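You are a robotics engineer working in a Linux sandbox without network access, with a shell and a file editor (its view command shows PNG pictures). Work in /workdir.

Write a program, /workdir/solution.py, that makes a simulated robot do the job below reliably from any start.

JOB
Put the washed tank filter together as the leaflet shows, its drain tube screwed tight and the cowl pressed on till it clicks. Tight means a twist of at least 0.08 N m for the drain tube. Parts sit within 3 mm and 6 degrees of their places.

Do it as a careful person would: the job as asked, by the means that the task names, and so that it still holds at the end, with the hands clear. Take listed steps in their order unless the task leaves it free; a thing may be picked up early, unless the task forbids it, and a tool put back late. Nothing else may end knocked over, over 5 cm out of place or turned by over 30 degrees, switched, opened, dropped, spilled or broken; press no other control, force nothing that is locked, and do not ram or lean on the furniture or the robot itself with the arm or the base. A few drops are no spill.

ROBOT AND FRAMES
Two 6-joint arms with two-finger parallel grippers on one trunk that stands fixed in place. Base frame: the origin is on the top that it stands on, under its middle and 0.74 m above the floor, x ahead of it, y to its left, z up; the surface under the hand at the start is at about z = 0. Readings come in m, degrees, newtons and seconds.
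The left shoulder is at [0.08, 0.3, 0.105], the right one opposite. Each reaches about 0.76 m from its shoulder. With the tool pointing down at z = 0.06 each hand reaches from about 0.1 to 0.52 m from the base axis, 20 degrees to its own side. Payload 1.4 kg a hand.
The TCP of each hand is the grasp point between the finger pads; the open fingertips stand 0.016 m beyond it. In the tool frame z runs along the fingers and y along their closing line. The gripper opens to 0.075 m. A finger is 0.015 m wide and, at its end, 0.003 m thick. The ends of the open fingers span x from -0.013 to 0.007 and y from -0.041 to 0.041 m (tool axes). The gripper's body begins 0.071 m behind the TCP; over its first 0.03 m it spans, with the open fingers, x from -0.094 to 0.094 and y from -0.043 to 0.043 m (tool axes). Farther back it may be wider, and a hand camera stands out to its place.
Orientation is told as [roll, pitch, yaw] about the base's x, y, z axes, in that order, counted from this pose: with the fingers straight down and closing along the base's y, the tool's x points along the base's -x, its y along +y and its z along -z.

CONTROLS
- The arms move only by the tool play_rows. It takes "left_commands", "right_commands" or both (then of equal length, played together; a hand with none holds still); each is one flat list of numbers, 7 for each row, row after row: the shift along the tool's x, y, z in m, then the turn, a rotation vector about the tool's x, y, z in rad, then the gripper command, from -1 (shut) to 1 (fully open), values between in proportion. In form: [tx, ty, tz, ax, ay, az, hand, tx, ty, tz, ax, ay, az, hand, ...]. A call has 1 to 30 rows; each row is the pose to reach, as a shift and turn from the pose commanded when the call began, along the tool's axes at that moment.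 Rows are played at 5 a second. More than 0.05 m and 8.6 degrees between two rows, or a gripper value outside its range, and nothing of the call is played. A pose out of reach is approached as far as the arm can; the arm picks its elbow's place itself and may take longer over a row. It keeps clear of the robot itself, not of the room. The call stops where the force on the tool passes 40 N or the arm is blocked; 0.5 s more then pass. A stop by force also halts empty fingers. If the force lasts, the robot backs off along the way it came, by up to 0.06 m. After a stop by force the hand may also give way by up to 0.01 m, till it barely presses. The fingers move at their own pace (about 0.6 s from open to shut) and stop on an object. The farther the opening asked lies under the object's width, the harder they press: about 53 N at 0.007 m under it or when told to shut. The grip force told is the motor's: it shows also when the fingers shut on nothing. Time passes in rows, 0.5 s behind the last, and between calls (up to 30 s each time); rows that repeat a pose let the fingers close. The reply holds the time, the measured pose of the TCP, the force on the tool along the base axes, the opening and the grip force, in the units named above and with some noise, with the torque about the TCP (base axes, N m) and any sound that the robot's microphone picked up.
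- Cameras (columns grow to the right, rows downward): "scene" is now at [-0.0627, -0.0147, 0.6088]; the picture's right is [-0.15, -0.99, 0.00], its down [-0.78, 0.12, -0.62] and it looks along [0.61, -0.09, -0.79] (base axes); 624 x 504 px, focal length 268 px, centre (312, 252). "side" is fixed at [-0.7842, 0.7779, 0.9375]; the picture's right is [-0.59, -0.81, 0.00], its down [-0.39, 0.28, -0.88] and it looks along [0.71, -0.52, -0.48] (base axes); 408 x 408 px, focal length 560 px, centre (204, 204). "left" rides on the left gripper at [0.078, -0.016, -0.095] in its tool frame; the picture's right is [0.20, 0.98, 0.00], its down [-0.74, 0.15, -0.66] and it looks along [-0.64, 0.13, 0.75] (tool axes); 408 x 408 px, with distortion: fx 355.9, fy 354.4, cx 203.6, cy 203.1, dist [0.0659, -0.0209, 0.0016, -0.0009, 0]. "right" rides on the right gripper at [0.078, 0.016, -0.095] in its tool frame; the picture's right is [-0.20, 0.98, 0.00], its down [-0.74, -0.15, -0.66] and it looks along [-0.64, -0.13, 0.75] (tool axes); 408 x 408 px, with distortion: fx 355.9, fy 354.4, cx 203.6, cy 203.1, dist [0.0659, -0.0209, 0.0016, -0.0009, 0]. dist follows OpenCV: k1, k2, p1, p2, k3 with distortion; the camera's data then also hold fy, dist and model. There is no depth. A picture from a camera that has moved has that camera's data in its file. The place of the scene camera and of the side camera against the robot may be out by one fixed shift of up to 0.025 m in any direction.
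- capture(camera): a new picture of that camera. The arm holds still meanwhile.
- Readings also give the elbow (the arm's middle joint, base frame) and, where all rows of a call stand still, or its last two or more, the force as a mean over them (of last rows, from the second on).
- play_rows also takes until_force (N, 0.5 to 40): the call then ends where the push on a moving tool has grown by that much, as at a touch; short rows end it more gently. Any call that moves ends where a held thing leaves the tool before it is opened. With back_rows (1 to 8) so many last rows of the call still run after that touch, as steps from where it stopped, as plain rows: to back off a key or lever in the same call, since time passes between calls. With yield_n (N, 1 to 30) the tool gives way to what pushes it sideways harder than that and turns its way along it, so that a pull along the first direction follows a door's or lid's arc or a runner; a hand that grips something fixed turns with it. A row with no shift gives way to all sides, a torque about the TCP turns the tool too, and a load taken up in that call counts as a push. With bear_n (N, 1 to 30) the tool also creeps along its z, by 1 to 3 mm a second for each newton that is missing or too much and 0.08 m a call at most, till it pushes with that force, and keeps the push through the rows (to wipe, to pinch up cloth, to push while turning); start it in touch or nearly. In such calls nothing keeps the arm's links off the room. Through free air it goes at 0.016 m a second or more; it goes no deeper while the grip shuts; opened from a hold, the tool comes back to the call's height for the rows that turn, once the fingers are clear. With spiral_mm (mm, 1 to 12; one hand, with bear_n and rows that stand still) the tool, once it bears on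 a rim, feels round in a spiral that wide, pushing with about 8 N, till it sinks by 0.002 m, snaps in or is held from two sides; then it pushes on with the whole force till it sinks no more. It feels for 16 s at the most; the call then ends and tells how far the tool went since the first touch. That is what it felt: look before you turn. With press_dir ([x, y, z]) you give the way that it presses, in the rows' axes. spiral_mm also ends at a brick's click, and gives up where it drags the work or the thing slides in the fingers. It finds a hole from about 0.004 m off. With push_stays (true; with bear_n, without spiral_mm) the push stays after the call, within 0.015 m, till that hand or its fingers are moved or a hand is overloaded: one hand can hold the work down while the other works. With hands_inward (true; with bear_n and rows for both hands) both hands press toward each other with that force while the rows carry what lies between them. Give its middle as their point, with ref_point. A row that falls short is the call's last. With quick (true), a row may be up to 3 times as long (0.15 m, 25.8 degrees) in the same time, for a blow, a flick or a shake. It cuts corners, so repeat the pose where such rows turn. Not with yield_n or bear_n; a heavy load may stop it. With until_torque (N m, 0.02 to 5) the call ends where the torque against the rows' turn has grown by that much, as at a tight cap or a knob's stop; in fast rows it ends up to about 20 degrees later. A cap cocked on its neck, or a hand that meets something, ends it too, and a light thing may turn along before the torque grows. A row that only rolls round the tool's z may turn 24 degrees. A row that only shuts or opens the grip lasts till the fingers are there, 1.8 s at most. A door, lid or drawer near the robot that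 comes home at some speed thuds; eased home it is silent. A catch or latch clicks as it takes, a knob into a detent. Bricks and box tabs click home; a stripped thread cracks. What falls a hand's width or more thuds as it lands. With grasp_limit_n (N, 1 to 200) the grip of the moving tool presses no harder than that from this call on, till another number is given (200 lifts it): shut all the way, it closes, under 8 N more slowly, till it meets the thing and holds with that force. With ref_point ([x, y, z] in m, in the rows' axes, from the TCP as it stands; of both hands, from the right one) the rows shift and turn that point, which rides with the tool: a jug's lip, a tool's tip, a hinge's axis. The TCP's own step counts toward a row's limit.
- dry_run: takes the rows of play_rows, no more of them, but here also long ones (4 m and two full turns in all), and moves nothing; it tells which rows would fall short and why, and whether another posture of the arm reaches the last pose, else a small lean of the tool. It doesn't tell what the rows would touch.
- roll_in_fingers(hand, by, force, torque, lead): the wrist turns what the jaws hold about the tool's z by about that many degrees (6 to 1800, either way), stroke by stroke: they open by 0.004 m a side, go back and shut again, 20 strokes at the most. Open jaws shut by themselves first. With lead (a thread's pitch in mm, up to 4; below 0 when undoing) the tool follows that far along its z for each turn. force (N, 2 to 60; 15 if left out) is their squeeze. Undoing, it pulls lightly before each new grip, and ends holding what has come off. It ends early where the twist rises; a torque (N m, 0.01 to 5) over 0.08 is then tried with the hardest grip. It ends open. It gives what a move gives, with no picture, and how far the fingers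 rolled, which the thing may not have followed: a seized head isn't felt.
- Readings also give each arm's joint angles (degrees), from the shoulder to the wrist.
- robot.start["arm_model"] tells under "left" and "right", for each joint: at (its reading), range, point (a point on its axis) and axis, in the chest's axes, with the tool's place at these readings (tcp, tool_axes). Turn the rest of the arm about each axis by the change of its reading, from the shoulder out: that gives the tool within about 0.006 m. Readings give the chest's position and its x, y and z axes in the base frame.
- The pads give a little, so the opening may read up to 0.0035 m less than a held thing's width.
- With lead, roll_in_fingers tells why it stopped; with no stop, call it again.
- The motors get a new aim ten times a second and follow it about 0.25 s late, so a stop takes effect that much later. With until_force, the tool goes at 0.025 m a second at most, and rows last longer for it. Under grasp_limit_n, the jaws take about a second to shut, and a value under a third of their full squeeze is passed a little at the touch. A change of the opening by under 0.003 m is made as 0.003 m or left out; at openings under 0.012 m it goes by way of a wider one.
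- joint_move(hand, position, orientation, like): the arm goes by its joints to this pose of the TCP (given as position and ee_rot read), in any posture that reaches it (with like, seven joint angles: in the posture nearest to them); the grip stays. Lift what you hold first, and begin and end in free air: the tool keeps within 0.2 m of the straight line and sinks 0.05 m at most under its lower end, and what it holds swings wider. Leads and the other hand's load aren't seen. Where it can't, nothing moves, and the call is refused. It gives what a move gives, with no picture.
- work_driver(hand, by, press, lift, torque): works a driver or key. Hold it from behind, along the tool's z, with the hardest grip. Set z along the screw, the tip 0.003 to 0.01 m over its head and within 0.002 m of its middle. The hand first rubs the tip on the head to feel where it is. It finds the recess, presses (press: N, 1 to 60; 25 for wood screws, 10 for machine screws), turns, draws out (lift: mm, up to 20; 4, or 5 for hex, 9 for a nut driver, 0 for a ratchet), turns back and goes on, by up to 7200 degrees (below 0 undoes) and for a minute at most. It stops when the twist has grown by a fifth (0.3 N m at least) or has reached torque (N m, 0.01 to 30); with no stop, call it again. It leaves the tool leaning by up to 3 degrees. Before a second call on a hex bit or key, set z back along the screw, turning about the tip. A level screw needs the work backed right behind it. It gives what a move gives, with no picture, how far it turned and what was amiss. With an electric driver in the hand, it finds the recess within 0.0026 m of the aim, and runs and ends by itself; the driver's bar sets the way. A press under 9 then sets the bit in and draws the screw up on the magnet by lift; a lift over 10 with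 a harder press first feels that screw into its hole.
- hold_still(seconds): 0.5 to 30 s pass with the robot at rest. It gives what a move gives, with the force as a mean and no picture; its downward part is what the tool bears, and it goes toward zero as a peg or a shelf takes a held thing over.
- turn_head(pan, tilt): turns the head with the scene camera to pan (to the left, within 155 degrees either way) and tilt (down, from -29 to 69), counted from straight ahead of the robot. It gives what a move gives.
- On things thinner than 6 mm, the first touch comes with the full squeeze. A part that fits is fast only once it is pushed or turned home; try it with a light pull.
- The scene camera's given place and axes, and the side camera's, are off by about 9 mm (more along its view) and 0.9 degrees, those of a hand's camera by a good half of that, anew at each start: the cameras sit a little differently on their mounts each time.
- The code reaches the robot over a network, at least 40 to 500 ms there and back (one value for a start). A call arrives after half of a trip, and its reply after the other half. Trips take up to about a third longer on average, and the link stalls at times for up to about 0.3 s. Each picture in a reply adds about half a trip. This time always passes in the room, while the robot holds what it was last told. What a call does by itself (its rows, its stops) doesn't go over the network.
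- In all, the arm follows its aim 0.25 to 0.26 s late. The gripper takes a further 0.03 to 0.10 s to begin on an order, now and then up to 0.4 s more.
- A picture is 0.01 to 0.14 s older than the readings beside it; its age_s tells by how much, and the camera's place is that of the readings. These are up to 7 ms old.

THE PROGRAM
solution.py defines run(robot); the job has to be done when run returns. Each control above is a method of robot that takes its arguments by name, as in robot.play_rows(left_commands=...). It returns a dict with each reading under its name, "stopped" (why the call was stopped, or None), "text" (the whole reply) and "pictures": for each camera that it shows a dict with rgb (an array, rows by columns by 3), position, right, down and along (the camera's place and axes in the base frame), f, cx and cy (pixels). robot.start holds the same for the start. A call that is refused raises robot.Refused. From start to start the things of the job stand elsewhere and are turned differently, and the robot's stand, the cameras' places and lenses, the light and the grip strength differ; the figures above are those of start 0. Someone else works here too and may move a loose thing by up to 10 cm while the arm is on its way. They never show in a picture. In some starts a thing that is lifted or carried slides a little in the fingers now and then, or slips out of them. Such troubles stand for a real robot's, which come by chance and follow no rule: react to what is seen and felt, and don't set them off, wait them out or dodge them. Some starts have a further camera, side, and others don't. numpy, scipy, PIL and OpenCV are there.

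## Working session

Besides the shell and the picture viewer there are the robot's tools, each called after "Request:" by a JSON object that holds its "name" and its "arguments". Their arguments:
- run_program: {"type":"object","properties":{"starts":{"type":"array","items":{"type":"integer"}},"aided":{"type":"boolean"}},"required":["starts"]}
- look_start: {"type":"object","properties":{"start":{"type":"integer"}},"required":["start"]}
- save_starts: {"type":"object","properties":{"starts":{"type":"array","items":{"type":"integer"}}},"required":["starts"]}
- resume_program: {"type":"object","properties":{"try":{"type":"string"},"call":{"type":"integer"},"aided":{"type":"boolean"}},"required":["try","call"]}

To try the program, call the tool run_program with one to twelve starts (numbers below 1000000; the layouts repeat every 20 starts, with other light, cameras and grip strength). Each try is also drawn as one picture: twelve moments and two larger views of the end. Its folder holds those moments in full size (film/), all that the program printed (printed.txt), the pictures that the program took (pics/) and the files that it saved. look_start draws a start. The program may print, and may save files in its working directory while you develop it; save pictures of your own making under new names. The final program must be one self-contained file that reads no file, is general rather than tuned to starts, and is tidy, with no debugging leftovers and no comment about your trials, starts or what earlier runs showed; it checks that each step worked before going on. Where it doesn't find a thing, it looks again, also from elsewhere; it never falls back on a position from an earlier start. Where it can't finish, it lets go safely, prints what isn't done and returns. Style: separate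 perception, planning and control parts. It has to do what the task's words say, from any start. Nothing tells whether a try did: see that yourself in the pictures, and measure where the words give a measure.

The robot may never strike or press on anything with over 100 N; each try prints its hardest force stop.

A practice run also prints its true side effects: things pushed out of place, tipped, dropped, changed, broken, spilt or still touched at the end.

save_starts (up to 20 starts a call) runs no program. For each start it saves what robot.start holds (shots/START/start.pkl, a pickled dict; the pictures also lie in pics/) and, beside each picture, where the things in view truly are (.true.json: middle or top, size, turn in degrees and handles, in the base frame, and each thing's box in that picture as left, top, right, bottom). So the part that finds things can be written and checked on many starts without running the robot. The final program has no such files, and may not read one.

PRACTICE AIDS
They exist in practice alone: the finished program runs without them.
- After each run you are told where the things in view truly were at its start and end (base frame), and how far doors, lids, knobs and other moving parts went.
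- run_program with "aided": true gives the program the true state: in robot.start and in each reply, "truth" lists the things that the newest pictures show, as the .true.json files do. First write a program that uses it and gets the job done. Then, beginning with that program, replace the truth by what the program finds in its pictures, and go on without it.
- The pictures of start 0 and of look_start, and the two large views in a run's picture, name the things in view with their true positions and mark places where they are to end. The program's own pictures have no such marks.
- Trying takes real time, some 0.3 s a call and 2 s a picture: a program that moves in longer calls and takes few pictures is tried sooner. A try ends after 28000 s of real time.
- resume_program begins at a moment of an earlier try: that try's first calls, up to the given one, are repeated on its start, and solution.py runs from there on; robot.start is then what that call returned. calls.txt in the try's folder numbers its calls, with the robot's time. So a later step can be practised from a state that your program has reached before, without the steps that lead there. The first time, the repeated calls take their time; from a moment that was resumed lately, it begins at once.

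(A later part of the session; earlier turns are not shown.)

```bash
cd /workdir && cat src/5_control.py
```

```text
# ======================================================================================
# Control
# ======================================================================================

class Arm:
    """Moves one soft arm so that its tool truly gets where it should."""

    ROW_SHIFT, ROW_TURN = 28 * MM, 7 * DEG
    FRICTION, SCATTER = 0.25 * DEG, 0.14 * DEG
    STIFFNESS = np.array([78, 78, 78, 20, 20, 20])

    def __init__(self, robot, world, hand):
        self.robot, self.world, self.hand = robot, world, hand
        self.kinematics = world.arms[hand]
        self.grip, self.pinch, self.clicks, self.reply = 1.0, None, 0, robot.start
        self._lose_aim()

    @property
    def tool(self):
        return self.world.tool(self.hand)

    @property
    def gap(self):
        return self.world.gaps[self.hand]

    @property
    def fingertips(self):
        return apply(self.tool, [0, 0, FINGERTIP])

    @property
    def twist(self):
        """The torque with which something resists a clockwise turn of the tool about the vertical."""
        return self.reply[self.hand + "_wrist_torque"][2]

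    def _lose_aim(self):
        """The aim is the reading at which the arm would rest without friction or contact."""
        self.aim, self.aim_doubt = self.world.joints[self.hand].copy(), (2 * self.FRICTION) ** 2

    def _learn_aim(self, moved):
        self.aim_doubt += (0.04 * DEG) ** 2 + (0.005 * moved) ** 2
        gain = self.aim_doubt / (self.aim_doubt + self.SCATTER ** 2)
        self.aim = self.aim + gain * (self.world.joints[self.hand] - self.aim)
        self.aim_doubt *= 1 - gain

    def _play(self, aims, grips=None, **options):
        """Plays aims as rows. True if the call ran to its end."""
        grips = [self.grip] * len(aims) if grips is None else grips
        steps = inverse(self.kinematics.forward(self.aim)) @ self.kinematics.forward(np.array(aims))
        rows = np.c_[difference(steps, np.eye(4)), grips]
        self.reply = self.robot.play_rows(**{self.hand + "_commands": rows.ravel().tolist()}, **options)
        self.world.read(self.reply)
        self.aim, self.grip, stopped = np.array(aims[-1]), grips[-1], self.reply["stopped"] or ""
        self.clicks += any(sound in (self.reply.get("heard") or "") for sound in ("snap", "click"))
        if stopped:
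            self._lose_aim()
        if self.pinch is not None and ("left the tool" in stopped or self.gap < self.pinch - 6 * MM):
            self.pinch = None
            raise StepFailed("the part slipped out of the fingers")
        return not stopped

    def _aims(self, postures):
        """The readings at which the arm truly has these postures."""
        world, hand = self.world, self.hand
        turning = np.diff([world.true_joints(hand)[0], *(posture[0] for posture in postures)])
        slack, aims = world.slack[hand], []
        for posture, change in zip(postures, turning):
            slack = np.clip(slack + change / (0.02 * DEG), -1, 1)
            reading = posture - world.joint_error(hand, posture, slack)
            aims.append(posture - world.joint_error(hand, reading, slack))
        return np.array(aims)

    def _follow(self, postures, free=True, push=0.0, **options):
        """Passes through true postures. Each joint is led by its friction, and twice that just before the end.

        A free move must not be stopped; one in contact tells whether it ran to its end.
        """
        start, aims = self.world.joints[self.hand], self._aims(postures)
        leads = np.clip(np.diff([start, *aims], axis=0) * len(aims) / (0.08 * DEG), -1, 1) * self.FRICTION
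        rows = self._loaded(np.array([*(aims + leads)[:-1], aims[-1] + 2 * leads[-1], aims[-1]]), push)
        arrived = all(self._play(rows[i:i + 30], **options) for i in range(0, len(rows), 30))
        if free and not arrived:
            raise StepFailed(f"the {self.hand} arm was {self.reply['stopped']}")
        if free:
            self._learn_aim(np.linalg.norm(aims[-1] - start))
        return arrived

    def _posture(self, goal):
        joints, margin = self.kinematics.solve(goal)
        if np.min(margin) < -3 * DEG:
            raise StepFailed("a pose is out of the arm's reach")
        return joints

    def travel(self, goal):
        """Goes to a pose by a clear way."""
        world, load = self.world, self.world.carried(self.hand)
        room = Room(world, self.hand, self.gap, *load, carrying=bool(load))
        for posture in room.route(world.true_joints(self.hand), self._posture(goal)):
            start = world.true_joints(self.hand)
            frames = self.kinematics.forward(np.linspace(start, posture, 21))
            pace = np.abs(np.linalg.norm(difference(frames[1:], frames[:-1]).reshape(-1, 2, 3), axis=-1))
            count = int(20 * (pace / [self.ROW_SHIFT, self.ROW_TURN]).max()) + 2
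            shares = np.r_[np.arange(count - 1) + 0.6, count - 1] / (count - 1)
            self._follow(start + np.outer(shares, posture - start))

    def move(self, goal, step=8 * MM, free=True):
        """Goes straight to a pose."""
        change = difference(goal, self.tool)
        count = int(max(np.linalg.norm(change[:3]) / step, np.linalg.norm(change[3:]) / (4 * DEG))) + 1
        self._follow(self._posture(between(self.tool, goal, np.arange(1, count + 1) / count)), free)

    def move_within_reach(self, goal):
        """Goes straight towards a pose, as far as the joints allow."""
        way = between(self.tool, goal, np.linspace(0, 1, 9))
        margins = self.kinematics.solve(way)[1]
        self.move(way[np.cumprod(margins >= min(margins[0], 2 * DEG)).sum() - 1])

    def settle(self, goal, point=(0, 0, FINGERTIP), across=0.45 * MM, along=1.2 * MM):
        """Nudges the tool against its joints' friction until a point that rides with it is in place."""
        for _ in range(8):
            miss = apply(goal, point) - apply(self.tool, point)
            swing = np.linalg.norm(difference(goal, self.tool)[3:])
            if np.hypot(*miss[:2]) < across and abs(miss[2]) < along and swing < 1.2 * DEG:
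                return
            self.move(goal)

    def _loaded(self, aims, force):
        """The aims with which the arm bears down with this force where it is held at the given ones."""
        tips = self.kinematics.forward(aims[:, None] + 1e-6 * np.eye(7, 6, -1))[..., 2, :] @ [0, 0, FINGERTIP, 1]
        return aims - np.reshape(force, (-1, 1)) * (tips[:, 1:] - tips[:, :1]) / 1e-6 / self.STIFFNESS

    def press(self, goal, force):
        """Bears down on a pose with about this force, then takes the load off."""
        loaded = self._loaded(self._aims([self._posture(goal)]), force)[0]
        self._play([*np.linspace(self.aim, loaded, int(force / 3) + 4)[1:], loaded, loaded, loaded])
        self._play(np.linspace(self.aim, self.world.joints[self.hand], 4)[1:])
        self.world.shake(self.hand)

    def swing(self, axis, tool, end, push=None, **options):
        """Takes a tool pose, given in a frame, round that frame's z axis from where it is to an angle.

        With a push the tool is in contact; then the result tells whether the turn ran to its end.
        """
        start = difference(inverse(axis) @ self.tool, tool)[5]
        angles = np.linspace(start, end, int(abs(end - start) / (7 * DEG)) + 2)[1:]
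        postures = self._posture(axis @ spun(angles) @ tool)
        return self._follow(postures, push is None, push or 0.0, **options)

    def open(self, gap):
        self.pinch = None
        self._play([self.aim] * 2, [2 * min(gap, FULL_GAP) / FULL_GAP - 1] * 2)

    def grasp(self, width, force):
        """Shuts the fingers and checks that they meet something of this width."""
        self.pinch = None
        self._play([self.aim] * 3, [-1.0] * 3, grasp_limit_n=force)
        if abs(self.gap + 1 * MM - width) > 4 * MM:
            raise StepFailed(f"the fingers shut to {self.gap / MM:.0f} mm on a part of {width / MM:.0f} mm")
        self.pinch = self.gap


class Scout:
    """Aims the cameras to keep the world's estimate true, and finds what has gone astray."""

    TABLE_MIDDLE, TABLE_SPAN, NEARBY = np.array([0.32, 0, 0]), 0.4, 0.13
    SURVEY = [np.array([x, y, 0]) for x in (0.18, 0.42) for y in (-0.3, -0.1, 0.1, 0.3)]

    def __init__(self, robot, world, arms):
        self.robot, self.world, self.arms, self.eyes = robot, world, arms, Eyes(world)
        self.oriented, self.picture = set(), None

    def is_parked(self, hand):
        return np.linalg.norm(difference(parking_pose(self.world, hand), self.arms[hand].tool)[:3]) < 40 * MM

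    def park(self, *hands):
        for hand in hands:
            if not self.is_parked(hand):
                self.arms[hand].travel(parking_pose(self.world, hand))

    def use(self, hand):
        """Clears the other arm away. The first time, the hand gets its bearings from a safe height."""
        self.park(other_hand(hand))
        if hand not in self.oriented:
            self.oriented.add(hand)
            for name in filter(self.world.knows, ("sump", "board") if hand == "left" else ("board", "sump")):
                self.view(self.world.middle(name), 0.27, hands=[hand])
        return self.arms[hand]

    def look(self, camera):
        """Follows all things in a new picture and gives their qualities. One that has left its place is sought nearby."""
        world = self.world
        self.picture = self.eyes.open(camera, self.robot.capture(camera=camera)["pictures"][camera])
        qualities = self.eyes.follow(self.picture)
        for name in world.carried(None):
            if name in qualities and max(qualities.get(member, 0) for member in (name, *world.carried(name))) <= Eyes.GOOD:
                stance, least = stance_of(world.frame(name)), max(Eyes.GOOD, qualities[name] + 0.2)
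                found = self.eyes.find(self.picture, name, [stance], world.middle(name), self.NEARBY, least)
                qualities[name] = max(qualities[name], found)
        return qualities

    def watch(self, camera, *groups, least=Eyes.GONE):
        """Looks, and fails if a group of things that belong together has moved or doesn't show where it should."""
        frames = [self.world.frame(names[0]) for names in groups]
        qualities = self.look(camera)
        for names, before in zip(groups, frames):
            best = max((qualities[name] for name in names if name in qualities), default=Eyes.GOOD)
            shift, swing = np.linalg.norm(difference(unspun(self.world.frame(names[0]), before), before).reshape(2, 3), axis=1)
            if best <= least or (not self.world.holder(names[0]) and (shift > 15 * MM or swing > 15 * DEG)):
                raise StepFailed(f"the {names[0]} is not where it was")

    def view(self, spot, distance, bearing=0.0, hands=HANDS):
        """Looks at a spot with the nearest empty hand that can."""
        for hand in sorted(hands, key=lambda hand: reach_cost(self.world, hand, pose(spot))):
            tool = None if self.world.carried(hand) else plan_view(self.world, hand, spot, distance, bearing)
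            if tool is not None:
                self.use(hand).travel(tool)
                return self.look(hand)
        return {}

    def take_stock(self):
        """Finds the things as they are laid out."""
        world = self.world
        for hand in HANDS:
            self.eyes.calibrate(hand, self.robot.start["pictures"][hand])
        self.park(*HANDS)
        self.robot.turn_head(pan=3, tilt=56)
        self.look("scene")
        for name in THINGS:
            by_board = name in PARTS and world.knows("board")
            square = (world.middle("board"), self.NEARBY) if by_board else (self.TABLE_MIDDLE, self.TABLE_SPAN)
            self.eyes.find(self.picture, name, ("upright", "lying") if name == "tube" else ("upright",), *square)

    def locate(self, name):
        """Makes sure of a thing: where it is thought to be, else from the head, else with the hands' cameras."""
        world = self.world
        stances = [stance for stance in HOLDS if HOLDS[stance][name]] + ["stacked"] if name in PARTS else ["upright"]
        last = world.middle(name) if world.knows(name) else world.last_seen.get(name, self.TABLE_MIDDLE)
        survey = sorted(self.SURVEY, key=lambda spot: np.linalg.norm(spot - last))
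        searches = [(last, self.NEARBY, None), (self.TABLE_MIDDLE, self.TABLE_SPAN, None)]
        searches += [(spot, 0.2, 0.32) for spot in (last * [1, 1, 0], *survey)]
        found = world.knows(name)
        while not (found and self._inspect(name, stances)):
            if not searches:
                raise ThingLost(f"the {name} can't be found")
            spot, span, distance = searches.pop(0)
            if name in PARTS:
                world.forget(name)
            if distance:
                self.view(spot, distance)
            else:
                self.park(*HANDS)
                self.look("scene")
            found = self.eyes.find(self.picture, name, stances, spot, span)
        if name in PARTS and np.linalg.norm((world.frame(name) - world.frame("sump"))[:2, 3]) < 15 * MM:
            world.hand_over(name, "sump")

    def _inspect(self, name, stances):
        """Whether close looks from two sides bear a thing's place out."""
        world, distance = self.world, 0.2 if name in PARTS else 0.3
        self.view(world.middle(name), distance)
        return (self.eyes.find(self.picture, name, stances, world.middle(name), 40 * MM, least=0.5)
                and self.view(world.middle(name), distance, 50 * DEG).get(name, 0) > Eyes.GOOD)
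```

```bash
cd /workdir && cat src/6_job.py
```

```text
# ======================================================================================
# The job
# ======================================================================================

class Job:
    """Fits the parts in the leaflet's order; after a setback it finds out how things stand and goes on."""

    # The pushes (N) that are tried in turn until a part is down on its seat.
    PUSHES = {"seal": (3,), "mesh": (12, 25), "basket": (8, 16), "tube": (4, 8), "cowl": (20, 30, 38)}
    # Where (mm from the middle) a part is offered to an opening, in turn, until it goes in.
    OFFERS = ((0, 0, 0), (0, 0, 0), (1.4, 0, 0), (-1.4, 0, 0), (0, 1.4, 0), (0, -1.4, 0))
    TAMPING_FORCE = 35
    TIGHT_TWIST, STOP_TWIST = 0.11, 0.15
    THREAD_ANGLE, SCREWED_HEIGHT = 1080 * DEG, 17.5 * MM
    MOST_SETBACKS = 14

    def __init__(self, robot):
        self.troubles = (StepFailed, robot.Refused)
        self.world = World(robot.start)
        self.arms = {hand: Arm(robot, self.world, hand) for hand in HANDS}
        self.scout = Scout(robot, self.world, self.arms)
        self.to_do, self.tried_grasps = list(self.PUSHES), []
        self.setbacks_in_hand, self.clicked = 0, False

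    def run(self):
        for setbacks in range(self.MOST_SETBACKS):
            try:
                self.recover() if setbacks else self.scout.take_stock()
                for name in ("board", "sump", *self.to_do):
                    if not self.world.knows(name):
                        self.scout.locate(name)
                while self.to_do:
                    self.fit(self.to_do[0])
                    self.to_do.pop(0)
                break
            except self.troubles as trouble:
                print(f"Setback: {trouble}")
            except ThingLost as trouble:
                print(f"Giving up: {trouble}")
                break
        self.leave()
        print(f"Not done: the {', the '.join(self.to_do)}." if self.to_do else "The tank filter is together.")

    def fit(self, name):
        self.tried_grasps = [grasp for grasp in self.tried_grasps if grasp[0] == name]
        for _ in range(4):
            if not self.is_seated(name):
                self.bring(name)
        if not self.is_seated(name):
            raise StepFailed(f"the {name} doesn't get to its place")
        if name == "seal":
            self.tamp_seal()
        elif name == "tube":
            self.screw_tube()

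    def misfit(self, name):
        """A part's frame in that of its seat."""
        return inverse(seat_of(self.world, name).frame) @ self.world.frame(name)

    def is_down(self, name, height=4 * MM):
        miss = self.misfit(name)
        in_place = np.hypot(*miss[:2, 3]) < 4 * MM and miss[2, 3] < height and lean_of(miss) < 6 * DEG
        return in_place and (name != "cowl" or self.clicked)

    def is_seated(self, name):
        return self.world.carriers[name] == "sump" and self.is_down(name)

    # ---- moving a part ----

    def bring(self, name):
        """Takes a part to its seat, or to a rest where it can be grasped better."""
        world = self.world
        if not world.holder(name):
            self.scout.look("scene")
            grasp, seat = plan_next_move(world, name, [grasp[1:] for grasp in self.tried_grasps])
            self.pick(name, grasp)
            self.put(name, None if seat.mouths else seat)
        elif self.setbacks_in_hand < 2:
            self.put(name)
        else:
            self.put_aside()

    def pick(self, name, grasp):
        world, scout = self.world, self.scout
        planned = world.frame(name)
        arm = scout.use(grasp.hand)

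        def hold():
            return unspun(world.frame(name), planned) @ grasp.tool

        self.tried_grasps.append((name, grasp.hand, hold()))
        arm.open(opening_for(grasp.width))
        arm.travel(backed(hold(), APPROACH))
        scout.watch(arm.hand, [name], least=Eyes.GOOD)
        arm.move(backed(hold(), 14 * MM))
        scout.watch(arm.hand, [name])
        arm.move(hold(), step=4 * MM)
        arm.settle(hold(), across=0.8 * MM)
        scout.watch(arm.hand, [name])
        arm.grasp(grasp.width, grasp.force)
        world.hand_over(name, arm.hand)
        world.loosen(name, 1, 1)
        self.setbacks_in_hand = 0
        scout.look(arm.hand)
        self.lift(name)
        self.check_hold(name)

    def lift(self, name):
        """Raises a held part straight up, till it is out of the stack if it is in it."""
        arm, foot = self.arms[self.world.holder(name)], self.world.frame(name)[:3, 3]
        below = seat_of(self.world, name).mouths[0][:3, 3] - foot
        arm.move_within_reach(raised(arm.tool, max(LIFT, below[2] + HOVER if np.hypot(*below[:2]) < 20 * MM else 0)))

    def check_hold(self, name, *others):
        """Looks how a held part lies in the fingers now, and at other groups of things."""
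        self.world.loosen(name, [1, 0.3, 1], [0.5, 2, 0.5])
        self.scout.watch(self.world.holder(name), [name], *others)

    def put(self, name, rest=None):
        """Lowers a held part onto its seat, or onto a rest, and leaves it there."""
        world, scout = self.world, self.scout
        arm = scout.use(world.holder(name))
        opening = opening_for(arm.gap)

        def seat():
            return rest or seat_of(world, name)

        def tool_for(frame):
            return frame @ SPINS[costs.argmin()] @ inverse(world.local(name))

        costs = placing_costs(world, arm.hand, name, world.local(name), opening, seat())
        if not np.isfinite(costs.min()):
            raise StepFailed(f"the {name} can't be put in as it is held")
        arm.travel(tool_for(raised([*seat().mouths, seat().frame][0], HOVER)))
        scout.watch("scene", stack_of(world))
        self.check_hold(name, stack_of(world))
        clicks = arm.clicks
        for index in range(len(seat().mouths)):
            self.enter(name, index, tool_for)
        arm.move(tool_for(seat().frame), step=5 * MM, free=False)
        for force in (2,) if rest else self.PUSHES[name]:
            arm.press(tool_for(seat().frame), force)
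            self.clicked = name == "cowl" and arm.clicks > clicks
            world.loosen(name, [1, 0.3, 1], [0.5, 2, 0.5])
            scout.look(arm.hand)
            if self.is_down(name, 2 * MM):
                break
        if not rest and not self.is_down(name):
            raise StepFailed(f"the {name} doesn't go home")
        world.hand_over(name, None if rest else "sump")
        arm.open(opening)
        world.loosen(name, [1, 1, 2], [1.5, 1.5, 0])
        arm.move_within_reach(backed(arm.tool, APPROACH))
        scout.watch(arm.hand, [name])

    def enter(self, name, index, tool_for):
        """Lines a held part's foot up with one of the openings over its seat, and feels it in."""
        world = self.world
        arm = self.arms[world.holder(name)]

        def mouth():
            return seat_of(world, name).mouths[index]

        depth = min(9 * MM, mouth()[2, 3] - seat_of(world, name).frame[2, 3])
        for offer in np.array(self.OFFERS) * MM:
            arm.move(tool_for(shifted(mouth(), offer + 5 * MM * UP)), step=5 * MM)
            for _ in range(2):
                self.scout.watch(arm.hand, [name], stack_of(world))
                arm.settle(tool_for(shifted(mouth(), offer + 2.5 * MM * UP)), world.local(name)[:3, 3])
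            arm.move(tool_for(shifted(mouth(), offer - depth * UP)), step=3 * MM, free=False)
            self.check_hold(name)
            if world.frame(name)[2, 3] - mouth()[2, 3] < min(5.5 * MM, depth / 2 + 3 * MM) - depth:
                return
        raise StepFailed(f"the {name} doesn't go into its opening")

    # ---- making a part fast ----

    def tamp_seal(self):
        """Presses the seal down its groove with both fingertips, crosswise, till it lies low both ways."""
        world, scout, tool, low = self.world, self.scout, None, 0

        def over(height):
            return level(world, "sump", height) @ tool

        for _ in range(5):
            hand, tool = plan_tamping(world, tool)
            arm = scout.use(hand)
            arm.open(SEAL_TOP.width * MM)
            arm.travel(over(40))
            scout.watch(hand, stack_of(world))
            arm.move(over(20))
            scout.watch(hand, stack_of(world))
            arm.settle(over(19))
            world.forget("seal")
            arm.move(over(4), step=4 * MM, free=False)
            arm.press(over(0), self.TAMPING_FORCE)
            height = arm.fingertips[2] - world.frame("sump")[2, 3]
            arm.move(over(40))
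            if height < 16 * MM:
                raise StepFailed("the seal is not in its groove")
            low = low + 1 if height < 25 * MM else 0
            if low == 2:
                return
        raise StepFailed("the seal doesn't go down")

    def screw_tube(self):
        """Turns the tube by its knurl, stroke by stroke, till it is down and bears the twist."""
        world, scout = self.world, self.scout
        hand, tool, angle = plan_strokes(world)
        arm, force, turned = scout.use(hand), KNURL.force, 0.0

        def ready():
            return level(world, "sump", 0) @ spun(angle / 2) @ tool

        def is_low():
            return world.local("tube")[2, 3] < self.SCREWED_HEIGHT

        arm.open(FULL_GAP)
        arm.travel(backed(ready(), APPROACH))
        scout.watch(hand, stack_of(world))
        arm.move(backed(ready(), 14 * MM))
        scout.watch(hand, stack_of(world))
        arm.move(ready())
        for _ in range(int(2.5 * self.THREAD_ANGLE / angle)):
            push = 2 if is_low() or turned < self.THREAD_ANGLE * 0.7 else 6
            stopped = not self.stroke(arm, tool, angle / 2, -angle / 2, force, push, until_torque=self.STOP_TWIST)[0]
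            turned += 0 if stopped else angle
            if is_low() and (stopped or turned > 1.2 * self.THREAD_ANGLE):
                if self.nip(arm, tool, force) > self.TIGHT_TWIST:
                    arm.move_within_reach(backed(arm.tool, APPROACH))
                    return
                force = min(force + 3, 2 * KNURL.force)
            elif stopped:
                self.stroke(arm, tool, -angle / 2, angle / 2, force, 2)
        raise StepFailed("the tube doesn't get tight")

    def stroke(self, arm, tool, start, end, force, push, **options):
        """Turns the tube from one angle to another and lets go under load. Gives whether it got there, and the twist."""
        axis = level(self.world, "sump", 0)
        arm.swing(axis, tool, start)
        arm.settle(axis @ spun(start) @ tool, across=0.8 * MM)
        arm.grasp(KNURL.width * MM, force)
        arrived, twist = arm.swing(axis, tool, end, push, **options), arm.twist
        arm.open(opening_for(KNURL.width * MM))
        self.world.loosen("tube", [0.3, 0.3, 1.5], [0.5, 0.5, 0])
        self.scout.watch(arm.hand, stack_of(self.world))
        return arrived, twist

    def nip(self, arm, tool, force):
        """A short turn in which the fingers slip on a tight tube. Gives its twist beyond that of the same turn in the air."""
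        for angle in (15 * DEG, -15 * DEG):
            arm.swing(level(self.world, "sump", 0), tool, angle)
        idle = arm.twist
        return self.stroke(arm, tool, 15 * DEG, -15 * DEG, force, 2)[1] - idle

    # ---- setbacks and the end ----

    def withdraw(self):
        """Gets the hands clear of what they are in or on. A part that has slipped out counts as lost."""
        for hand, arm in self.arms.items():
            for name in self.world.carried(hand) if arm.pinch is None else ():
                self.world.forget(name)
            if self.scout.is_parked(hand):
                continue
            if self.world.carried(hand):
                self.lift(*self.world.carried(hand))
            else:
                arm.open(opening_for(arm.gap) if arm.grip < -0.99 and arm.gap > 3 * MM else arm.gap)
                arm.move_within_reach(backed(arm.tool, APPROACH))

    def recover(self):
        """Finds out how things stand; what has been knocked off the stack is to be done again."""
        world, scout = self.world, self.scout
        self.setbacks_in_hand += 1
        self.withdraw()
        scout.park(*HANDS)
        qualities = scout.look("scene")
        for name in ("board", "sump"):
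            if not world.knows(name) or qualities.get(name, 1) <= Eyes.GOOD:
                scout.locate(name)
        fitted = [name for name in self.PUSHES if name not in self.to_do and world.knows(name)]
        qualities = scout.view(world.middle(fitted[-1]), 0.25) if fitted else {}
        for name in fitted:
            if qualities.get(name, 1) < Eyes.GONE:
                scout.locate(name)
                if not self.is_seated(name):
                    self.to_do = list(self.PUSHES)[list(self.PUSHES).index(name):]
                    break
        if not world.holder(self.to_do[0]):
            scout.locate(self.to_do[0])

    def put_aside(self):
        for hand in HANDS:
            for name in self.world.carried(hand):
                self.put(name, plan_rest(self.world, name, opening_for(self.arms[hand].gap)))

    def leave(self):
        """Puts down what is still held and takes the hands away, each as far as it can be done."""
        steps = [self.withdraw, self.put_aside] if self.to_do else []
        for step in (*steps, lambda: self.scout.park(*HANDS)):
            try:
                step()
            except self.troubles as trouble:
                print(f"Setback: {trouble}")


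def run(robot):
    Job(robot).run()
```

```bash
cd /workdir && cat tools/p.sh; W=200 tools/p.sh 022 162 280 | head -150
```

```text
#!/bin/bash
# p.sh RUN from to [nolook]
f=$(ls -d /workdir/runs/$1*)/printed.txt
awk -v a=$2 -v b=$3 '{ if (match($0,/#[0-9]+/)) n=substr($0,RSTART+1,RLENGTH-1)+0; if (n>=a && n<=b) print }' $f | { if [ -n "$4" ]; then grep -v ' look '; else cat; fi; } | sed 's/ \/ right_mean.*//; s/  */ /g; s/\[ /[/g; s/ \]/]/g' | cut -c1-${W:-200}
 #162 look left corr [-0.17 -0.28 0.28]: board q0.98 n43 s1 | tube q0.66 n150 s2
 tube on sump [63.19 -163.58 39.81] axis [0.06 1.46] in hand [54.43 -1.68 102.24] axis [-0.52 0.01 -0.86]
== #162 put tube (292s)
 #164 left travel(2) at [332.14 140.56 239.46] miss [0.29 0.01 -0.98 0.02 -0.08 0.04] F [4.5, -3.1, 5.0] Tz 0.1 gap 29.3 31.0
 #165 look scene corr None: board q0.89 n127 s0 | basket q0.81 n89 s0 | sump q0.48 n138 s0 | cowl q0.87 n46 s0 | mesh q0.52 n45 s0
 #166 look left corr [-0.47 -0.44 -0.16]: tube q0.64 n150 s1 | board q0.80 n55 s1
 tube on sump [1.43 0.63 123.11] axis [-0.15 0.04] in hand [54.26 -1.47 102.28] axis [-0.51 0.01 -0.86]
== #166 enter tube (301s)
 #167 left move(1) at [331.56 139.93 224.04] miss [-0.43 -0.47 0.57 0.03 -0.2 -0.11] F [2.9, -2.4, 3.9] Tz -0.02 gap 29.3 30.6
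 #168 look left corr [-0. 0.77 0.2]: board q0.75 n72 s3 | tube q0.63 n150 s0 | basket q0.88 n19 s1
 basket on sump [1.14 0.77 51.28] axis [0.31 0.3] 
 tube on sump [1.58 1.51 108.] axis [-0.27 -0.07] in hand [54.15 -1.4 102.36] axis [-0.51 0.01 -0.86]
 #170 left settle(2) at [331.91 140.34 220.75] miss [-0.04 -0.04 -0.28 -0.03 0.03 -0.] F [3.0, -2.9, 3.8] Tz -0.01 gap 29.3 30.5
 #171 look left corr [0.02 0.26 0.05]: board q0.81 n74 s1 | tube q0.62 n150 s0 | basket q0.84 n31 s0
 basket on sump [1.14 0.79 51.27] axis [0.33 0.29] 
 tube on sump [1.38 1.29 104.53] axis [0.01 -0.] in hand [54.1 -1.37 102.4] axis [-0.51 0.01 -0.86]
 #171 left settle(0) at [331.93 140.6 220.8] miss [-0.05 0.23 -0.24 0. 0.01 0.03] F [3.0, -2.9, 3.8] Tz -0.01 gap 29.3 30.5
 #172 left move(1) at [332.07 140.47 209.01] miss [0.09 0.09 -0.52 0.21 -0.16 -0.24] F [-1.0, 1.2, -2.2] Tz -0.07 gap 29.3 30.1
 #173 look left corr [-0.43 -0.32 -0.12]: basket q0.92 n54 s3 | board q0.78 n76 s0 | tube q0.61 n150 s0
 basket on sump [1.08 0.82 51.32] axis [0.36 0.26] 
 tube on sump [1.16 1.26 92.59] axis [0.01 -0.26] in hand [54.25 -1.29 102.35] axis [-0.52 0.01 -0.86]
== #173 enter tube (313s)
 #174 left move(1) at [332.03 140. 176.41] miss [0.49 -0.22 0.8 -0.13 -0.12 0.08] F [-2.6, 2.9, -3.4] Tz 0.04 gap 29.3 30.4
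 #175 look left corr [0.61 1.03 -0.26]: basket q0.82 n181 s10 | board q0.75 n82 s2 | tube q0.48 n141 s0 | mesh q0.62 n14 s0
 basket on sump [0.96 1.03 51.46] axis [0.32 0.07] 
 mesh on sump [-0.11 0.97 20.98] axis [0.64 -0.34] 
 tube on sump [2.58 1.43 59.92] axis [-0.18 0.14] in hand [54.18 -1.25 102.37] axis [-0.51 0.01 -0.86]
 #176 left settle(1) at [331.54 140.55 173.06] miss [0.13 0.16 -0.16 0.08 0.15 -0.15] F [-5.8, 1.8, -5.5] Tz 0.05 gap 29.3 30.7
 #177 look left corr [-0.43 -0.93 -0.2]: basket q0.82 n192 s12 | board q0.71 n85 s3 | tube q0.51 n136 s0 | mesh q0.61 n27 s2
 basket on sump [0.94 1.03 51.43] axis [0.34 0.04] 
 mesh on sump [-0.12 0.98 21.] axis [0.64 -0.34] 
 tube on sump [0.26 0.39 56.57] axis [0.2 -0.06] in hand [54.17 -1.22 102.38] axis [-0.51 0.01 -0.86]
 #184 left settle(7) at [331.29 140.19 173.42] miss [-0.09 -0.18 0.22 0.1 0.06 -0.05] F [2.7, -2.3, 1.9] Tz 0.04 gap 28.9 30.5
 #185 left move(1) at [331.32 140.59 161.91] miss [-0.07 0.22 0.21 -0.22 0.03 0.03] F [1.2, 0.6, 1.1] Tz -0.05 gap 28.9 30.4
 #186 look left corr [0.36 0.62 -0.3]: basket q0.76 n217 s1 | board q0.76 n84 s1 | tube q0.47 n124 s0 | mesh q0.71 n52 s1 | sump q0.55 n14 s0
 basket on sump [1.05 1.05 51.4] axis [0.26 0.03] 
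 mesh on sump [-0.13 0.99 21.01] axis [0.63 -0.35] 
 tube on sump [1. 1.68 45.37] axis [0.12 0.18] in hand [54.37 -1.11 102.22] axis [-0.52 0.01 -0.86]
== #186 enter tube (334s)
 #187 left move(1) at [330.68 139.72 148.55] miss [0.26 0.36 -0.68 -0.05 0.16 0.23] F [-1.9, 1.4, -2.6] Tz 0.03 gap 28.9 30.5
 #188 look left corr [-0.57 -0.08 -0.3]: basket q0.75 n219 s1 | board q0.76 n87 s4 | tube q0.36 n110 s0 | mesh q0.56 n69 s0 | sump q0.43 n23 s0
 basket on sump [1.12 1. 51.44] axis [0.2 0.05] 
 mesh on sump [-0.12 1. 21.] axis [0.62 -0.36] 
 tube on sump [-0.82 0.3 32.02] axis [0.23 0.08] in hand [54.39 -1.11 102.2] axis [-0.52 0.01 -0.86]
 #190 left settle(2) at [330.64 139.45 146.99] miss [0.2 0.07 0.28 -0.04 -0.05 -0.13] F [-0.2, -0.6, 0.1] Tz 0.03 gap 28.9 30.5
 #191 look left corr [-0.29 -0.17 0.01]: basket q0.75 n222 s1 | board q0.78 n90 s3 | tube q0.34 n109 s0 | mesh q0.53 n71 s1 | sump q0.31 n24 s0
 basket on sump [1.13 0.97 51.45] axis [0.17 0.06] 
 mesh on sump [-0.14 1.01 21.] axis [0.63 -0.36] 
 tube on sump [-0.11 -0.07 30.79] axis [-0.02 0.08] in hand [54.39 -1.12 102.19] axis [-0.52 0.01 -0.86]
 #191 left settle(0) at [330.35 139.27 146.99] miss [-0.1 -0.09 0.29 -0.08 -0.02 -0.18] F [-0.2, -0.6, 0.1] Tz 0.03 gap 28.9 30.5
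 #192 left move(1) at [327.42 141.38 137.35] miss [-3.03 2.01 0.64 0.29 0.69 0.77] F [1.7, -2.0, 1.5] Tz 0.05 gap 29.3 30.4
 #193 look left corr [0.48 0.18 0.11]: basket q0.67 n219 s10 | board q0.75 n88 s4 | tube q0.33 n98 s2 | mesh!(0.44) q0.60 n85 s0 | sump q0.46 n48 s2
 basket on sump [1.17 0.86 51.32] axis [0.16 0.1] 
 mesh on sump [0.32 1.4 21.07] axis [0.71 -0.39] 
 tube on sump [-3.71 3.21 21.15] axis [0.63 -0.35] in hand [54.38 -1.12 102.22] axis [-0.52 0.01 -0.86]
 #194 left move(1) at [327.9 141.24 137.46] miss [-2.46 1.99 0.73 0.35 0.61 0.19] F [-0.4, 0.3, 1.6] Tz 0.07 gap 29.3 30.6
 pressed: tip [-0.69 1.3 122.12] F [-2.21, 1.58, 3.38] [-1.1, 1.3, 4.8] T [-0.05, 0.15, 0.02] lag [-0.09 0.92 1.32 -0.09 0.12 0.07]
 pressed: tip [-0.75 1.02 122.64] F None [4.3, -0.8, 3.5] T [-0.18, 0.0, -0.1] lag [0.06 0.07 0.02 0. 0.03 0.06]
 #196 left press(2) at [327.61 141.15 137.57] miss [-2.74 1.9 0.84 0.35 0.61 0.19] F [4.3, -0.8, 3.5] Tz -0.1 gap 29.3 30.9
 #197 look left corr [0.54 0.47 -0.16]: basket q0.69 n219 s3 | board q0.76 n88 s3 | tube q0.31 n95 s4 | mesh q0.60 n87 s1 | sump q0.35 n47 s1
 basket on sump [1.16 0.85 51.33] axis [0.13 0.12] 
 mesh on sump [0.25 1.57 21.15] axis [0.78 -0.42] 
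 tube on sump [-3.45 3.36 21.1] axis [0.61 -0.4] in hand [54.37 -1.12 102.23] axis [-0.52 0.01 -0.86]
 pressed: tip [-0.99 1.16 121.63] F [0.42, 1.11, 9.81] [-1.8, 1.2, 6.8] T [-0.18, 0.21, 0.02] lag [-0.02 2.08 1.9 1.4 0.29 0.31]
 pressed: tip [-0.45 1.38 122.3] F None [-2.0, 1.1, -1.1] T [0.0, 0.08, 0.01] lag [-0.16 0.19 -0.12 0.22 -0.03 0.12]
 #199 left press(2) at [327.8 141.51 137.17] miss [-2.55 2.29 0.43 -0.02 0.3 0.63] F [-2.0, 1.1, -1.1] Tz 0.01 gap 28.9 30.3
 #200 look left corr [0.35 0.2 0.06]: basket q0.69 n219 s1 | board q0.81 n88 s1 | tube q0.33 n96 s2 | mesh q0.58 n86 s1 | sump q0.39 n46 s0
 basket on sump [1.15 0.85 51.34] axis [0.12 0.13] 
 mesh on sump [0.25 1.61 21.2] axis [0.82 -0.4] 
 tube on sump [-2.81 2.58 20.96] axis [0.31 0.06] in hand [54.37 -1.12 102.23] axis [-0.52 0.01 -0.86]
 #201 left open(1) at [328.17 141.63 137.23] F [-0.2, 0.4, 0.6] Tz 0.01 gap 46.0 0.0
 #202 left move(1) at [305.49 154.99 186.99] miss [1.61 -0.94 2.53 -0.56 -0.57 0.19] F [4.3, -4.1, 4.5] Tz 0.04 gap 46.0 0.1
 #203 look left corr [-0.01 -0.72 -0.36]: basket q0.75 n170 s4 | board q0.75 n84 s2 | tube q0.65 n118 s0 | mesh q0.66 n49 s1 | sump q0.33 n15 s0
 basket on sump [1.19 0.86 51.31] axis [0.12 0.16] 
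 mesh on sump [0.28 1.62 21.19] axis [0.89 -0.38] 
 tube on sump [-3.4 2.91 20.79] axis [1.39 -0.39] 
 #204 look scene corr None: board q0.89 n127 s0 | basket q0.85 n78 s0 | sump q0.51 n137 s0 | cowl q0.87 n46 s0 | mesh q0.61 n47 s0 | tube q0.46 n23 s1
GRASP tube upright left cost 2.1 tilt 32 h 101 q [-34. -9. 112. 47. -9. -16.] home 0.1s
 #205 left open(1) at [305.41 153.69 186.42] F [1.6, -0.2, 1.3] Tz 0.01 gap 46.0 0.1
 #206 left travel(1) at [300.33 146.16 184.55] miss [-0.34 -0.77 0.93 -0. -0.38 -0.09] F [-0.5, -0.2, 0.6] Tz -0.04 gap 46.0 0.0
 #207 look left corr [0.13 -0.28 0.24]: basket q0.77 n172 s0 | tube q0.61 n118 s1 | board q0.81 n50 s1 | mesh q0.63 n54 s1 | sump q0.51 n22 s0
 basket on sump [1.25 0.8 51.27] axis [0.11 0.16] 
 mesh on sump [0.42 1.52 21.15] axis [0.89 -0.37] 
 tube on sump [-2.69 2.12 20.38] axis [1.36 -0.35] 
 #208 left move(1) at [318.36 141.54 146.67] miss [-2.02 0.2 -1.6 0.15 0.17 -0.13] F [-1.6, 1.3, -1.6] Tz -0.04 gap 46.0 0.1
 #209 look left corr [0.55 0.49 0.35]: basket q0.73 n207 s2 | tube q0.56 n134 s2 | board q0.80 n36 s1 | mesh q0.59 n79 s1 | sump q0.53 n49 s1
 basket on sump [1.3 0.75 51.21] axis [0.1 0.18] 
 mesh on sump [0.52 1.43 21.17] axis [0.84 -0.31] 
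 tube on sump [-2.53 1.75 20.14] axis [1.35 -0.23] 
 #210 left move(1) at [327.33 140.33 136.17] miss [-0.01 1.1 0.22 0.15 0.13 -0.03] F [-0.9, 0.7, -1.0] Tz 0.02 gap 46.0 0.1
 #211 left settle(1) at [327. 138.63 135.69] miss [-0.34 -0.59 -0.27 -0.15 0.03 -0.03] F [-0.5, 1.9, -2.1] Tz -0.01 gap 46.0 0.1
 #212 look left corr [0.27 0.16 -0.26]: basket q0.72 n219 s1 | tube q0.31 n145 s2 | board q0.85 n31 s0 | mesh q0.56 n88 s0 | sump q0.54 n58 s2
 basket on sump [1.33 0.69 51.16] axis [0.1 0.19] 
 mesh on sump [0.57 1.33 21.19] axis [0.82 -0.28] 
 tube on sump [-2.49 1.69 20.08] axis [1.37 -0.22] 
 #213 left grasp(1) at [327.91 138.57 136.59] F [0.1, 0.6, 0.2] Tz -0.02 gap 28.9 31.5
 #214 look left corr [-0.01 0.16 -0.12]: basket q0.73 n219 s2 | tube q0.30 n95 s4 | board q0.83 n29 s0 | mesh q0.61 n86 s1 | sump q0.64 n52 s1
 basket on sump [1.34 0.65 51.15] axis [0.09 0.2] 
 mesh on sump [0.57 1.29 21.22] axis [0.81 -0.27] 
 tube on sump [-2.49 1.66 20.07] axis [1.37 -0.21] in hand [54.24 0.4 102.51] axis [-0.53 -0. -0.85]
 #215 left move(1) at [326.99 139.71 240.18] miss [-0.9 0.98 -0.38 0.02 0.14 0.07] F [-1.0, 1.6, -3.0] Tz -0.03 gap 28.9 31.2
 #216 look left corr [0. 0. 0.]: tube q0.59 n152 s1
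 tube on sump [-2.99 1.99 124.66] axis [2.14 -0.25] in hand [53.04 -0.1 102.17] axis [-0.54 0. -0.84]
== #216 put tube (414s)
 #217 left travel(1) at [328.18 141.54 238.97] miss [-0.1 -0.27 -0.4 0.31 -0.05 0.18] F [-0.4, -0.1, -0.6] Tz 0.04 gap 28.9 31.9
 #218 look scene corr None: board q0.89 n127 s0 | basket q0.83 n89 s0 | sump q0.49 n138 s0 | mesh q0.55 n48 s0 | cowl q0.86 n46 s0
 #219 look left corr [-0.36 -0.36 0.11]: tube q0.64 n154 s1 | board q0.86 n52 s0
 tube on sump [1.98 -0. 123.82] axis [-0.05 -0.12] in hand [52.06 -0.2 102.81] axis [-0.54 0. -0.84]
== #219 enter tube (419s)
 #220 left move(1) at [328.04 142.41 222.46] miss [0.59 0.21 0.06 0.05 -0.02 -0.06] F [1.0, -1.0, 1.2] Tz 0.01 gap 28.9 31.4
 #221 look left corr [-0.45 0.41 -0.02]: board q0.79 n72 s0 | tube q0.62 n154 s0 | basket q0.87 n30 s1
 basket on sump [1.36 0.64 51.16] axis [0.1 0.19] 
 tube on sump [1.74 1.44 107.17] axis [-0.05 -0.01] in hand [51.84 -0.18 102.96] axis [-0.54 0. -0.84]
 #229 left settle(8) at [327.48 142.72 219.59] miss [0.08 0.5 -0.36 0.05 0.13 -0.08] F [-1.8, -1.3, -2.3] Tz 0.09 gap 28.9 31.7
 #230 look left corr [-0.41 0.14 0.05]: basket q0.85 n41 s0 | board q0.82 n75 s1 | tube q0.61 n154 s0
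 basket on sump [1.35 0.64 51.17] axis [0.1 0.19] 
 tube on sump [0.97 1.51 104.3] axis [0.1 -0.06] in hand [51.67 -0.14 103.08] axis [-0.53 0. -0.85]
 #232 left settle(2) at [327.25 141.94 219.85] miss [-0.08 -0.33 -0.14 0.01 0.02 -0.09] F [-0.8, 1.2, -0.6] Tz 0.0 gap 28.9 31.0
 #233 left move(1) at [328.05 142.06 208.52] miss [0.72 -0.2 0.03 -0.06 -0.09 0.08] F [0.6, -1.0, 1.7] Tz 0.02 gap 28.9 31.4
 #234 look left corr [-0.03 0.26 0.06]: basket q0.92 n60 s0 | board q0.79 n75 s1 | tube q0.67 n154 s0
 basket on sump [1.34 0.64 51.18] axis [0.11 0.19] 
 tube on sump [2.31 0.71 93.28] axis [-0.3 0.19] in hand [51.67 -0.13 103.07] axis [-0.53 0. -0.85]
== #234 enter tube (443s)
 #235 left move(1) at [327.62 141.75 175.32] miss [-0.05 -0.16 0.76 -0.11 -0.02 -0.] F [-5.5, 1.3, -6.9] Tz 0.08 gap 28.9 31.2
 #236 look left corr [-0.1 -0.21 -0.36]: basket q0.76 n192 s0 | board q0.78 n84 s1 | tube q0.51 n138 s0 | mesh q0.63 n30 s3
 basket on sump [1.34 0.63 51.19] axis [0.1 0.19] 
 mesh on sump [0.54 1.3 21.24] axis [0.83 -0.26] 
 tube on sump [1. 0.14 59.57] axis [0.18 0.03] in hand [51.78 -0.16 103.01] axis [-0.53 0. -0.85]
 #238 left settle(2) at [327.87 141.68 171.46] miss [0.36 -0.29 -0.59 -0.01 0.05 0.2] F [0.7, 0.4, 0.0] Tz -0.01 gap 28.9 30.7
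 #239 look left corr [0.23 0.38 -0.13]: basket q0.72 n202 s4 | board q0.76 n84 s0 | tube q0.48 n136 s0 | mesh q0.65 n35 s0
 basket on sump [1.34 0.64 51.19] axis [0.09 0.19] 
 mesh on sump [0.53 1.31 21.25] axis [0.84 -0.25] 
 tube on sump [1.73 0.89 55.96] axis [0.11 -0.06] in hand [51.9 -0.19 102.94] axis [-0.53 0. -0.85]
 #247 left settle(8) at [327.31 142.48 171.88] miss [-0.2 0.5 -0.16 0.05 0.09 -0.07] F [1.3, -1.2, -0.1] Tz 0.02 gap 28.9 31.1
 #248 left move(1) at [326.85 142.61 161.7] miss [-0.66 0.63 1.17 0.07 -0.03 0.33] F [1.9, -0.9, 0.3] Tz 0.05 gap 28.9 31.4
 #249 look left corr [-0.54 -0.15 -0.32]: basket q0.75 n210 s1 | board q0.79 n84 s3 | tube q0.45 n119 s3 | mesh q0.70 n57 s1 | sump q0.37 n15 s1
 basket on sump [1.34 0.64 51.2] axis [0.09 0.19] 
 mesh on sump [0.55 1.31 21.24] axis [0.8 -0.24] 
 tube on sump [0.9 0.68 46.17] axis [-2.67 1.51] in hand [50.98 -0.23 103.36] axis [-0.49 0. -0.87]
== #249 enter tube (472s)
 #250 left move(1) at [329.74 138.59 148.47] miss [-1.04 -0.39 -0.23 -0.05 -0.04 -0.16] F [1.9, -1.4, 0.1] Tz -0.05 gap 28.9 31.6
 #251 look left corr [-0.04 0.34 -0.01]: basket q0.73 n218 s1 | board q0.79 n87 s2 | tube q0.41 n108 s1 | mesh q0.59 n70 s1 | sump q0.38 n29 s0
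 basket on sump [1.35 0.64 51.2] axis [0.08 0.2] 
 mesh on sump [0.58 1.31 21.23] axis [0.78 -0.22] 
 tube on sump [-0.48 -0.27 32.84] axis [-0.35 0.22] in hand [50.37 -0.22 103.62] axis [-0.48 0. -0.88]
 #256 left settle(5) at [331.17 139.15 146.37] miss [0.33 0.2 0.21 -0.08 0.03 -0.05] F [0.4, 0.1, -0.3] Tz 0.04 gap 28.9 31.2
 #257 look left corr [0.06 0.05 0.08]: basket q0.73 n221 s0 | board q0.78 n88 s3 | tube q0.36 n107 s0 | mesh q0.56 n73 s1 | sump q0.40 n29 s0
 basket on sump [1.36 0.64 51.2] axis [0.07 0.2] 
 mesh on sump [0.59 1.31 21.21] axis [0.76 -0.21] 
 tube on sump [0.36 0.23 30.79] axis [-0.01 0.11] in hand [50.37 -0.22 103.62] axis [-0.48 0. -0.88]
```

```bash
cd /workdir && cat tools/zoom.py tools/vs.py tools/ld.py; ls tools dev; ls runs
```

```text
# zoom.py thing scale half run:n ...   -> overlay of the refit outline on raw crops
exec(open('/workdir/tools/ld.py').read())
import sys,glob
name=sys.argv[1]; k=float(sys.argv[2]); half=int(sys.argv[3]); zc=float(sys.argv[4]); ims=[]
for spec in sys.argv[5:]:
    run,n=spec.split(':'); d,cam,pic=pickle.load(open(glob.glob(f'/workdir/runs/{run}*/w{int(n):03d}.pkl')[0],'rb'))
    w=thaw(d); e=Eyes(w); p=e.open(cam,pic); DBG['draw']=[]; e.follow(p)
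    im=(255*(pic['rgb'][:,:,::-1]/255.)**.6).astype(np.uint8)
    c=p.project(apply(inverse(w.camera(p))@w.frame(name),[0,0,zc*MM])); x0,y0=np.clip((c-half).astype(int),0,p.size-2*half)
    im=cv2.resize(im[y0:y0+2*half,x0:x0+2*half],None,fx=k,fy=k,interpolation=cv2.INTER_CUBIC)
    for nm,kind,s,px,ag in DBG['draw']:
        if nm.startswith(name):
            for (u,v),a in zip(px,ag): cv2.circle(im,(int(((u-x0+.5)*k-.5)*16),int(((v-y0+.5)*k-.5)*16)),20,(0,255,0) if a>.4 else (255,0,255),-1,cv2.LINE_AA,4)
            cv2.putText(im,'%s q%.2f'%(spec,s.quality),(4,18),0,.6,(0,0,255),2)
    ims.append(im)
sheet(ims,3)
import cv2,numpy as np,sys,glob
# vs.py rundir from to cols width
run=glob.glob(f'/workdir/runs/{sys.argv[1]}*')[0]; a,b=int(sys.argv[2]),int(sys.argv[3]); cols=int(sys.argv[4]) if len(sys.argv)>4 else 5; W=int(sys.argv[5]) if len(sys.argv)>5 else 380
ims=[]
for f in sorted(glob.glob(run+'/v*.jpg')):
    n=int(f.split('/')[-1][1:4])
    if a<=n<=b:
        im=cv2.resize(cv2.imread(f),(W,W),interpolation=cv2.INTER_AREA); cv2.putText(im,f.split('/')[-1][1:-4],(4,16),0,.55,(0,0,255),2); ims.append(im)
while len(ims)%cols: ims.append(ims[0]*0)
cv2.imwrite('/tmp/s.png',np.vstack([np.hstack(ims[i:i+cols]) for i in range(0,len(ims),cols)])); print(len(ims))
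import os
exec(compile(open('/workdir/dev/core.py').read()+open('/workdir/dev/hooks.py').read(),'/tmp/all.py','exec'))
open('/tmp/all.py','w').write(open('/workdir/dev/core.py').read()+open('/workdir/dev/hooks.py').read())
def sheet(ims,cols,path='/tmp/s.png'):
    h=max(i.shape[0] for i in ims); w=max(i.shape[1] for i in ims)
    ims=[np.pad(i,((0,h-i.shape[0]),(0,w-i.shape[1]),(0,0))) for i in ims]
    while len(ims)%cols: ims.append(np.zeros_like(ims[0]))
    cv2.imwrite(path,np.vstack([np.hstack(ims[i:i+cols]) for i in range(0,len(ims),cols)]))
def plot(x,y,title='',c=None,size=(260,240),line=False):
    x,y=np.asarray(x,float),np.asarray(y,float); W,H=size; im=np.full((H,W,3),255,np.uint8)
    lo=np.array([x.min(),y.min()]); hi=np.array([x.max(),y.max()]); pad=(hi-lo)*.06+1e-9; lo-=pad; hi+=pad
    P=lambda a,b:(int(30+(a-lo[0])/(hi[0]-lo[0])*(W-34)),int(H-16-(b-lo[1])/(hi[1]-lo[1])*(H-32)))
    for k in (0,1):
        s=10**np.floor(np.log10((hi[k]-lo[k])/2.5)); s*=max(m for m in (1,2,5) if s*m<=(hi[k]-lo[k])/2.5)
        for v in np.arange(np.ceil(lo[k]/s)*s,hi[k],s):
            a,b=(P(v,lo[1]),P(v,hi[1])) if k==0 else (P(lo[0],v),P(hi[0],v))
            cv2.line(im,a,b,(120,)*3 if abs(v)<s/9 else (220,)*3); cv2.putText(im,'%.3g'%(round(v/s)*s),(a[0]-8,H-4) if k==0 else (0,a[1]+3),0,.33,(0,0,0),1,cv2.LINE_AA)
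    for i in range(len(x)):
        col=(0,0,0) if c is None else [(255,0,0),(0,160,0),(0,0,255),(200,0,200),(0,160,200)][int(c[i])%5]
        cv2.circle(im,P(x[i],y[i]),2,col,-1,cv2.LINE_AA)
        if line and i: cv2.line(im,P(x[i-1],y[i-1]),P(x[i],y[i]),(150,)*3)
    cv2.putText(im,title,(34,12),0,.42,(0,0,200),1,cv2.LINE_AA); return im
dev:
cal5.pkl
core.py
e1.py
e2.py
e3.py
hooks.py
lib0.py
vis0.py
vis1.py
world0.pkl
world1.pkl
world10.pkl
world11.pkl
world12.pkl
world13.pkl
world14.pkl
world15.pkl
world16.pkl
world17.pkl
world18.pkl
world19.pkl
world2.pkl
world3.pkl
world4.pkl
world5.pkl
world6.pkl
world7.pkl
world8.pkl
world9.pkl
x1.py
x2.py
x3.py
x4.py
x5.py
x6.py
xlib.py

tools:
armfit.py
ba.py
crop.py
fingerfit.py
fitprofile.py
lay.py
ld.py
mkworlds.py
p.sh
raw.py
rz.py
sheet.py
stiff.py
t_plan.py
t_scene.py
t_track.py
vs.py
zoom.py
001_start0
003_start0
005_start5
006_start5
007_start5
008_start5
009_start5
010_start5
011_start5
012_start5
013_start5
014_start5
015_start5
016_start5
017_start5
018_start5
019_start5
020_start5
021_start5
022_start0
```

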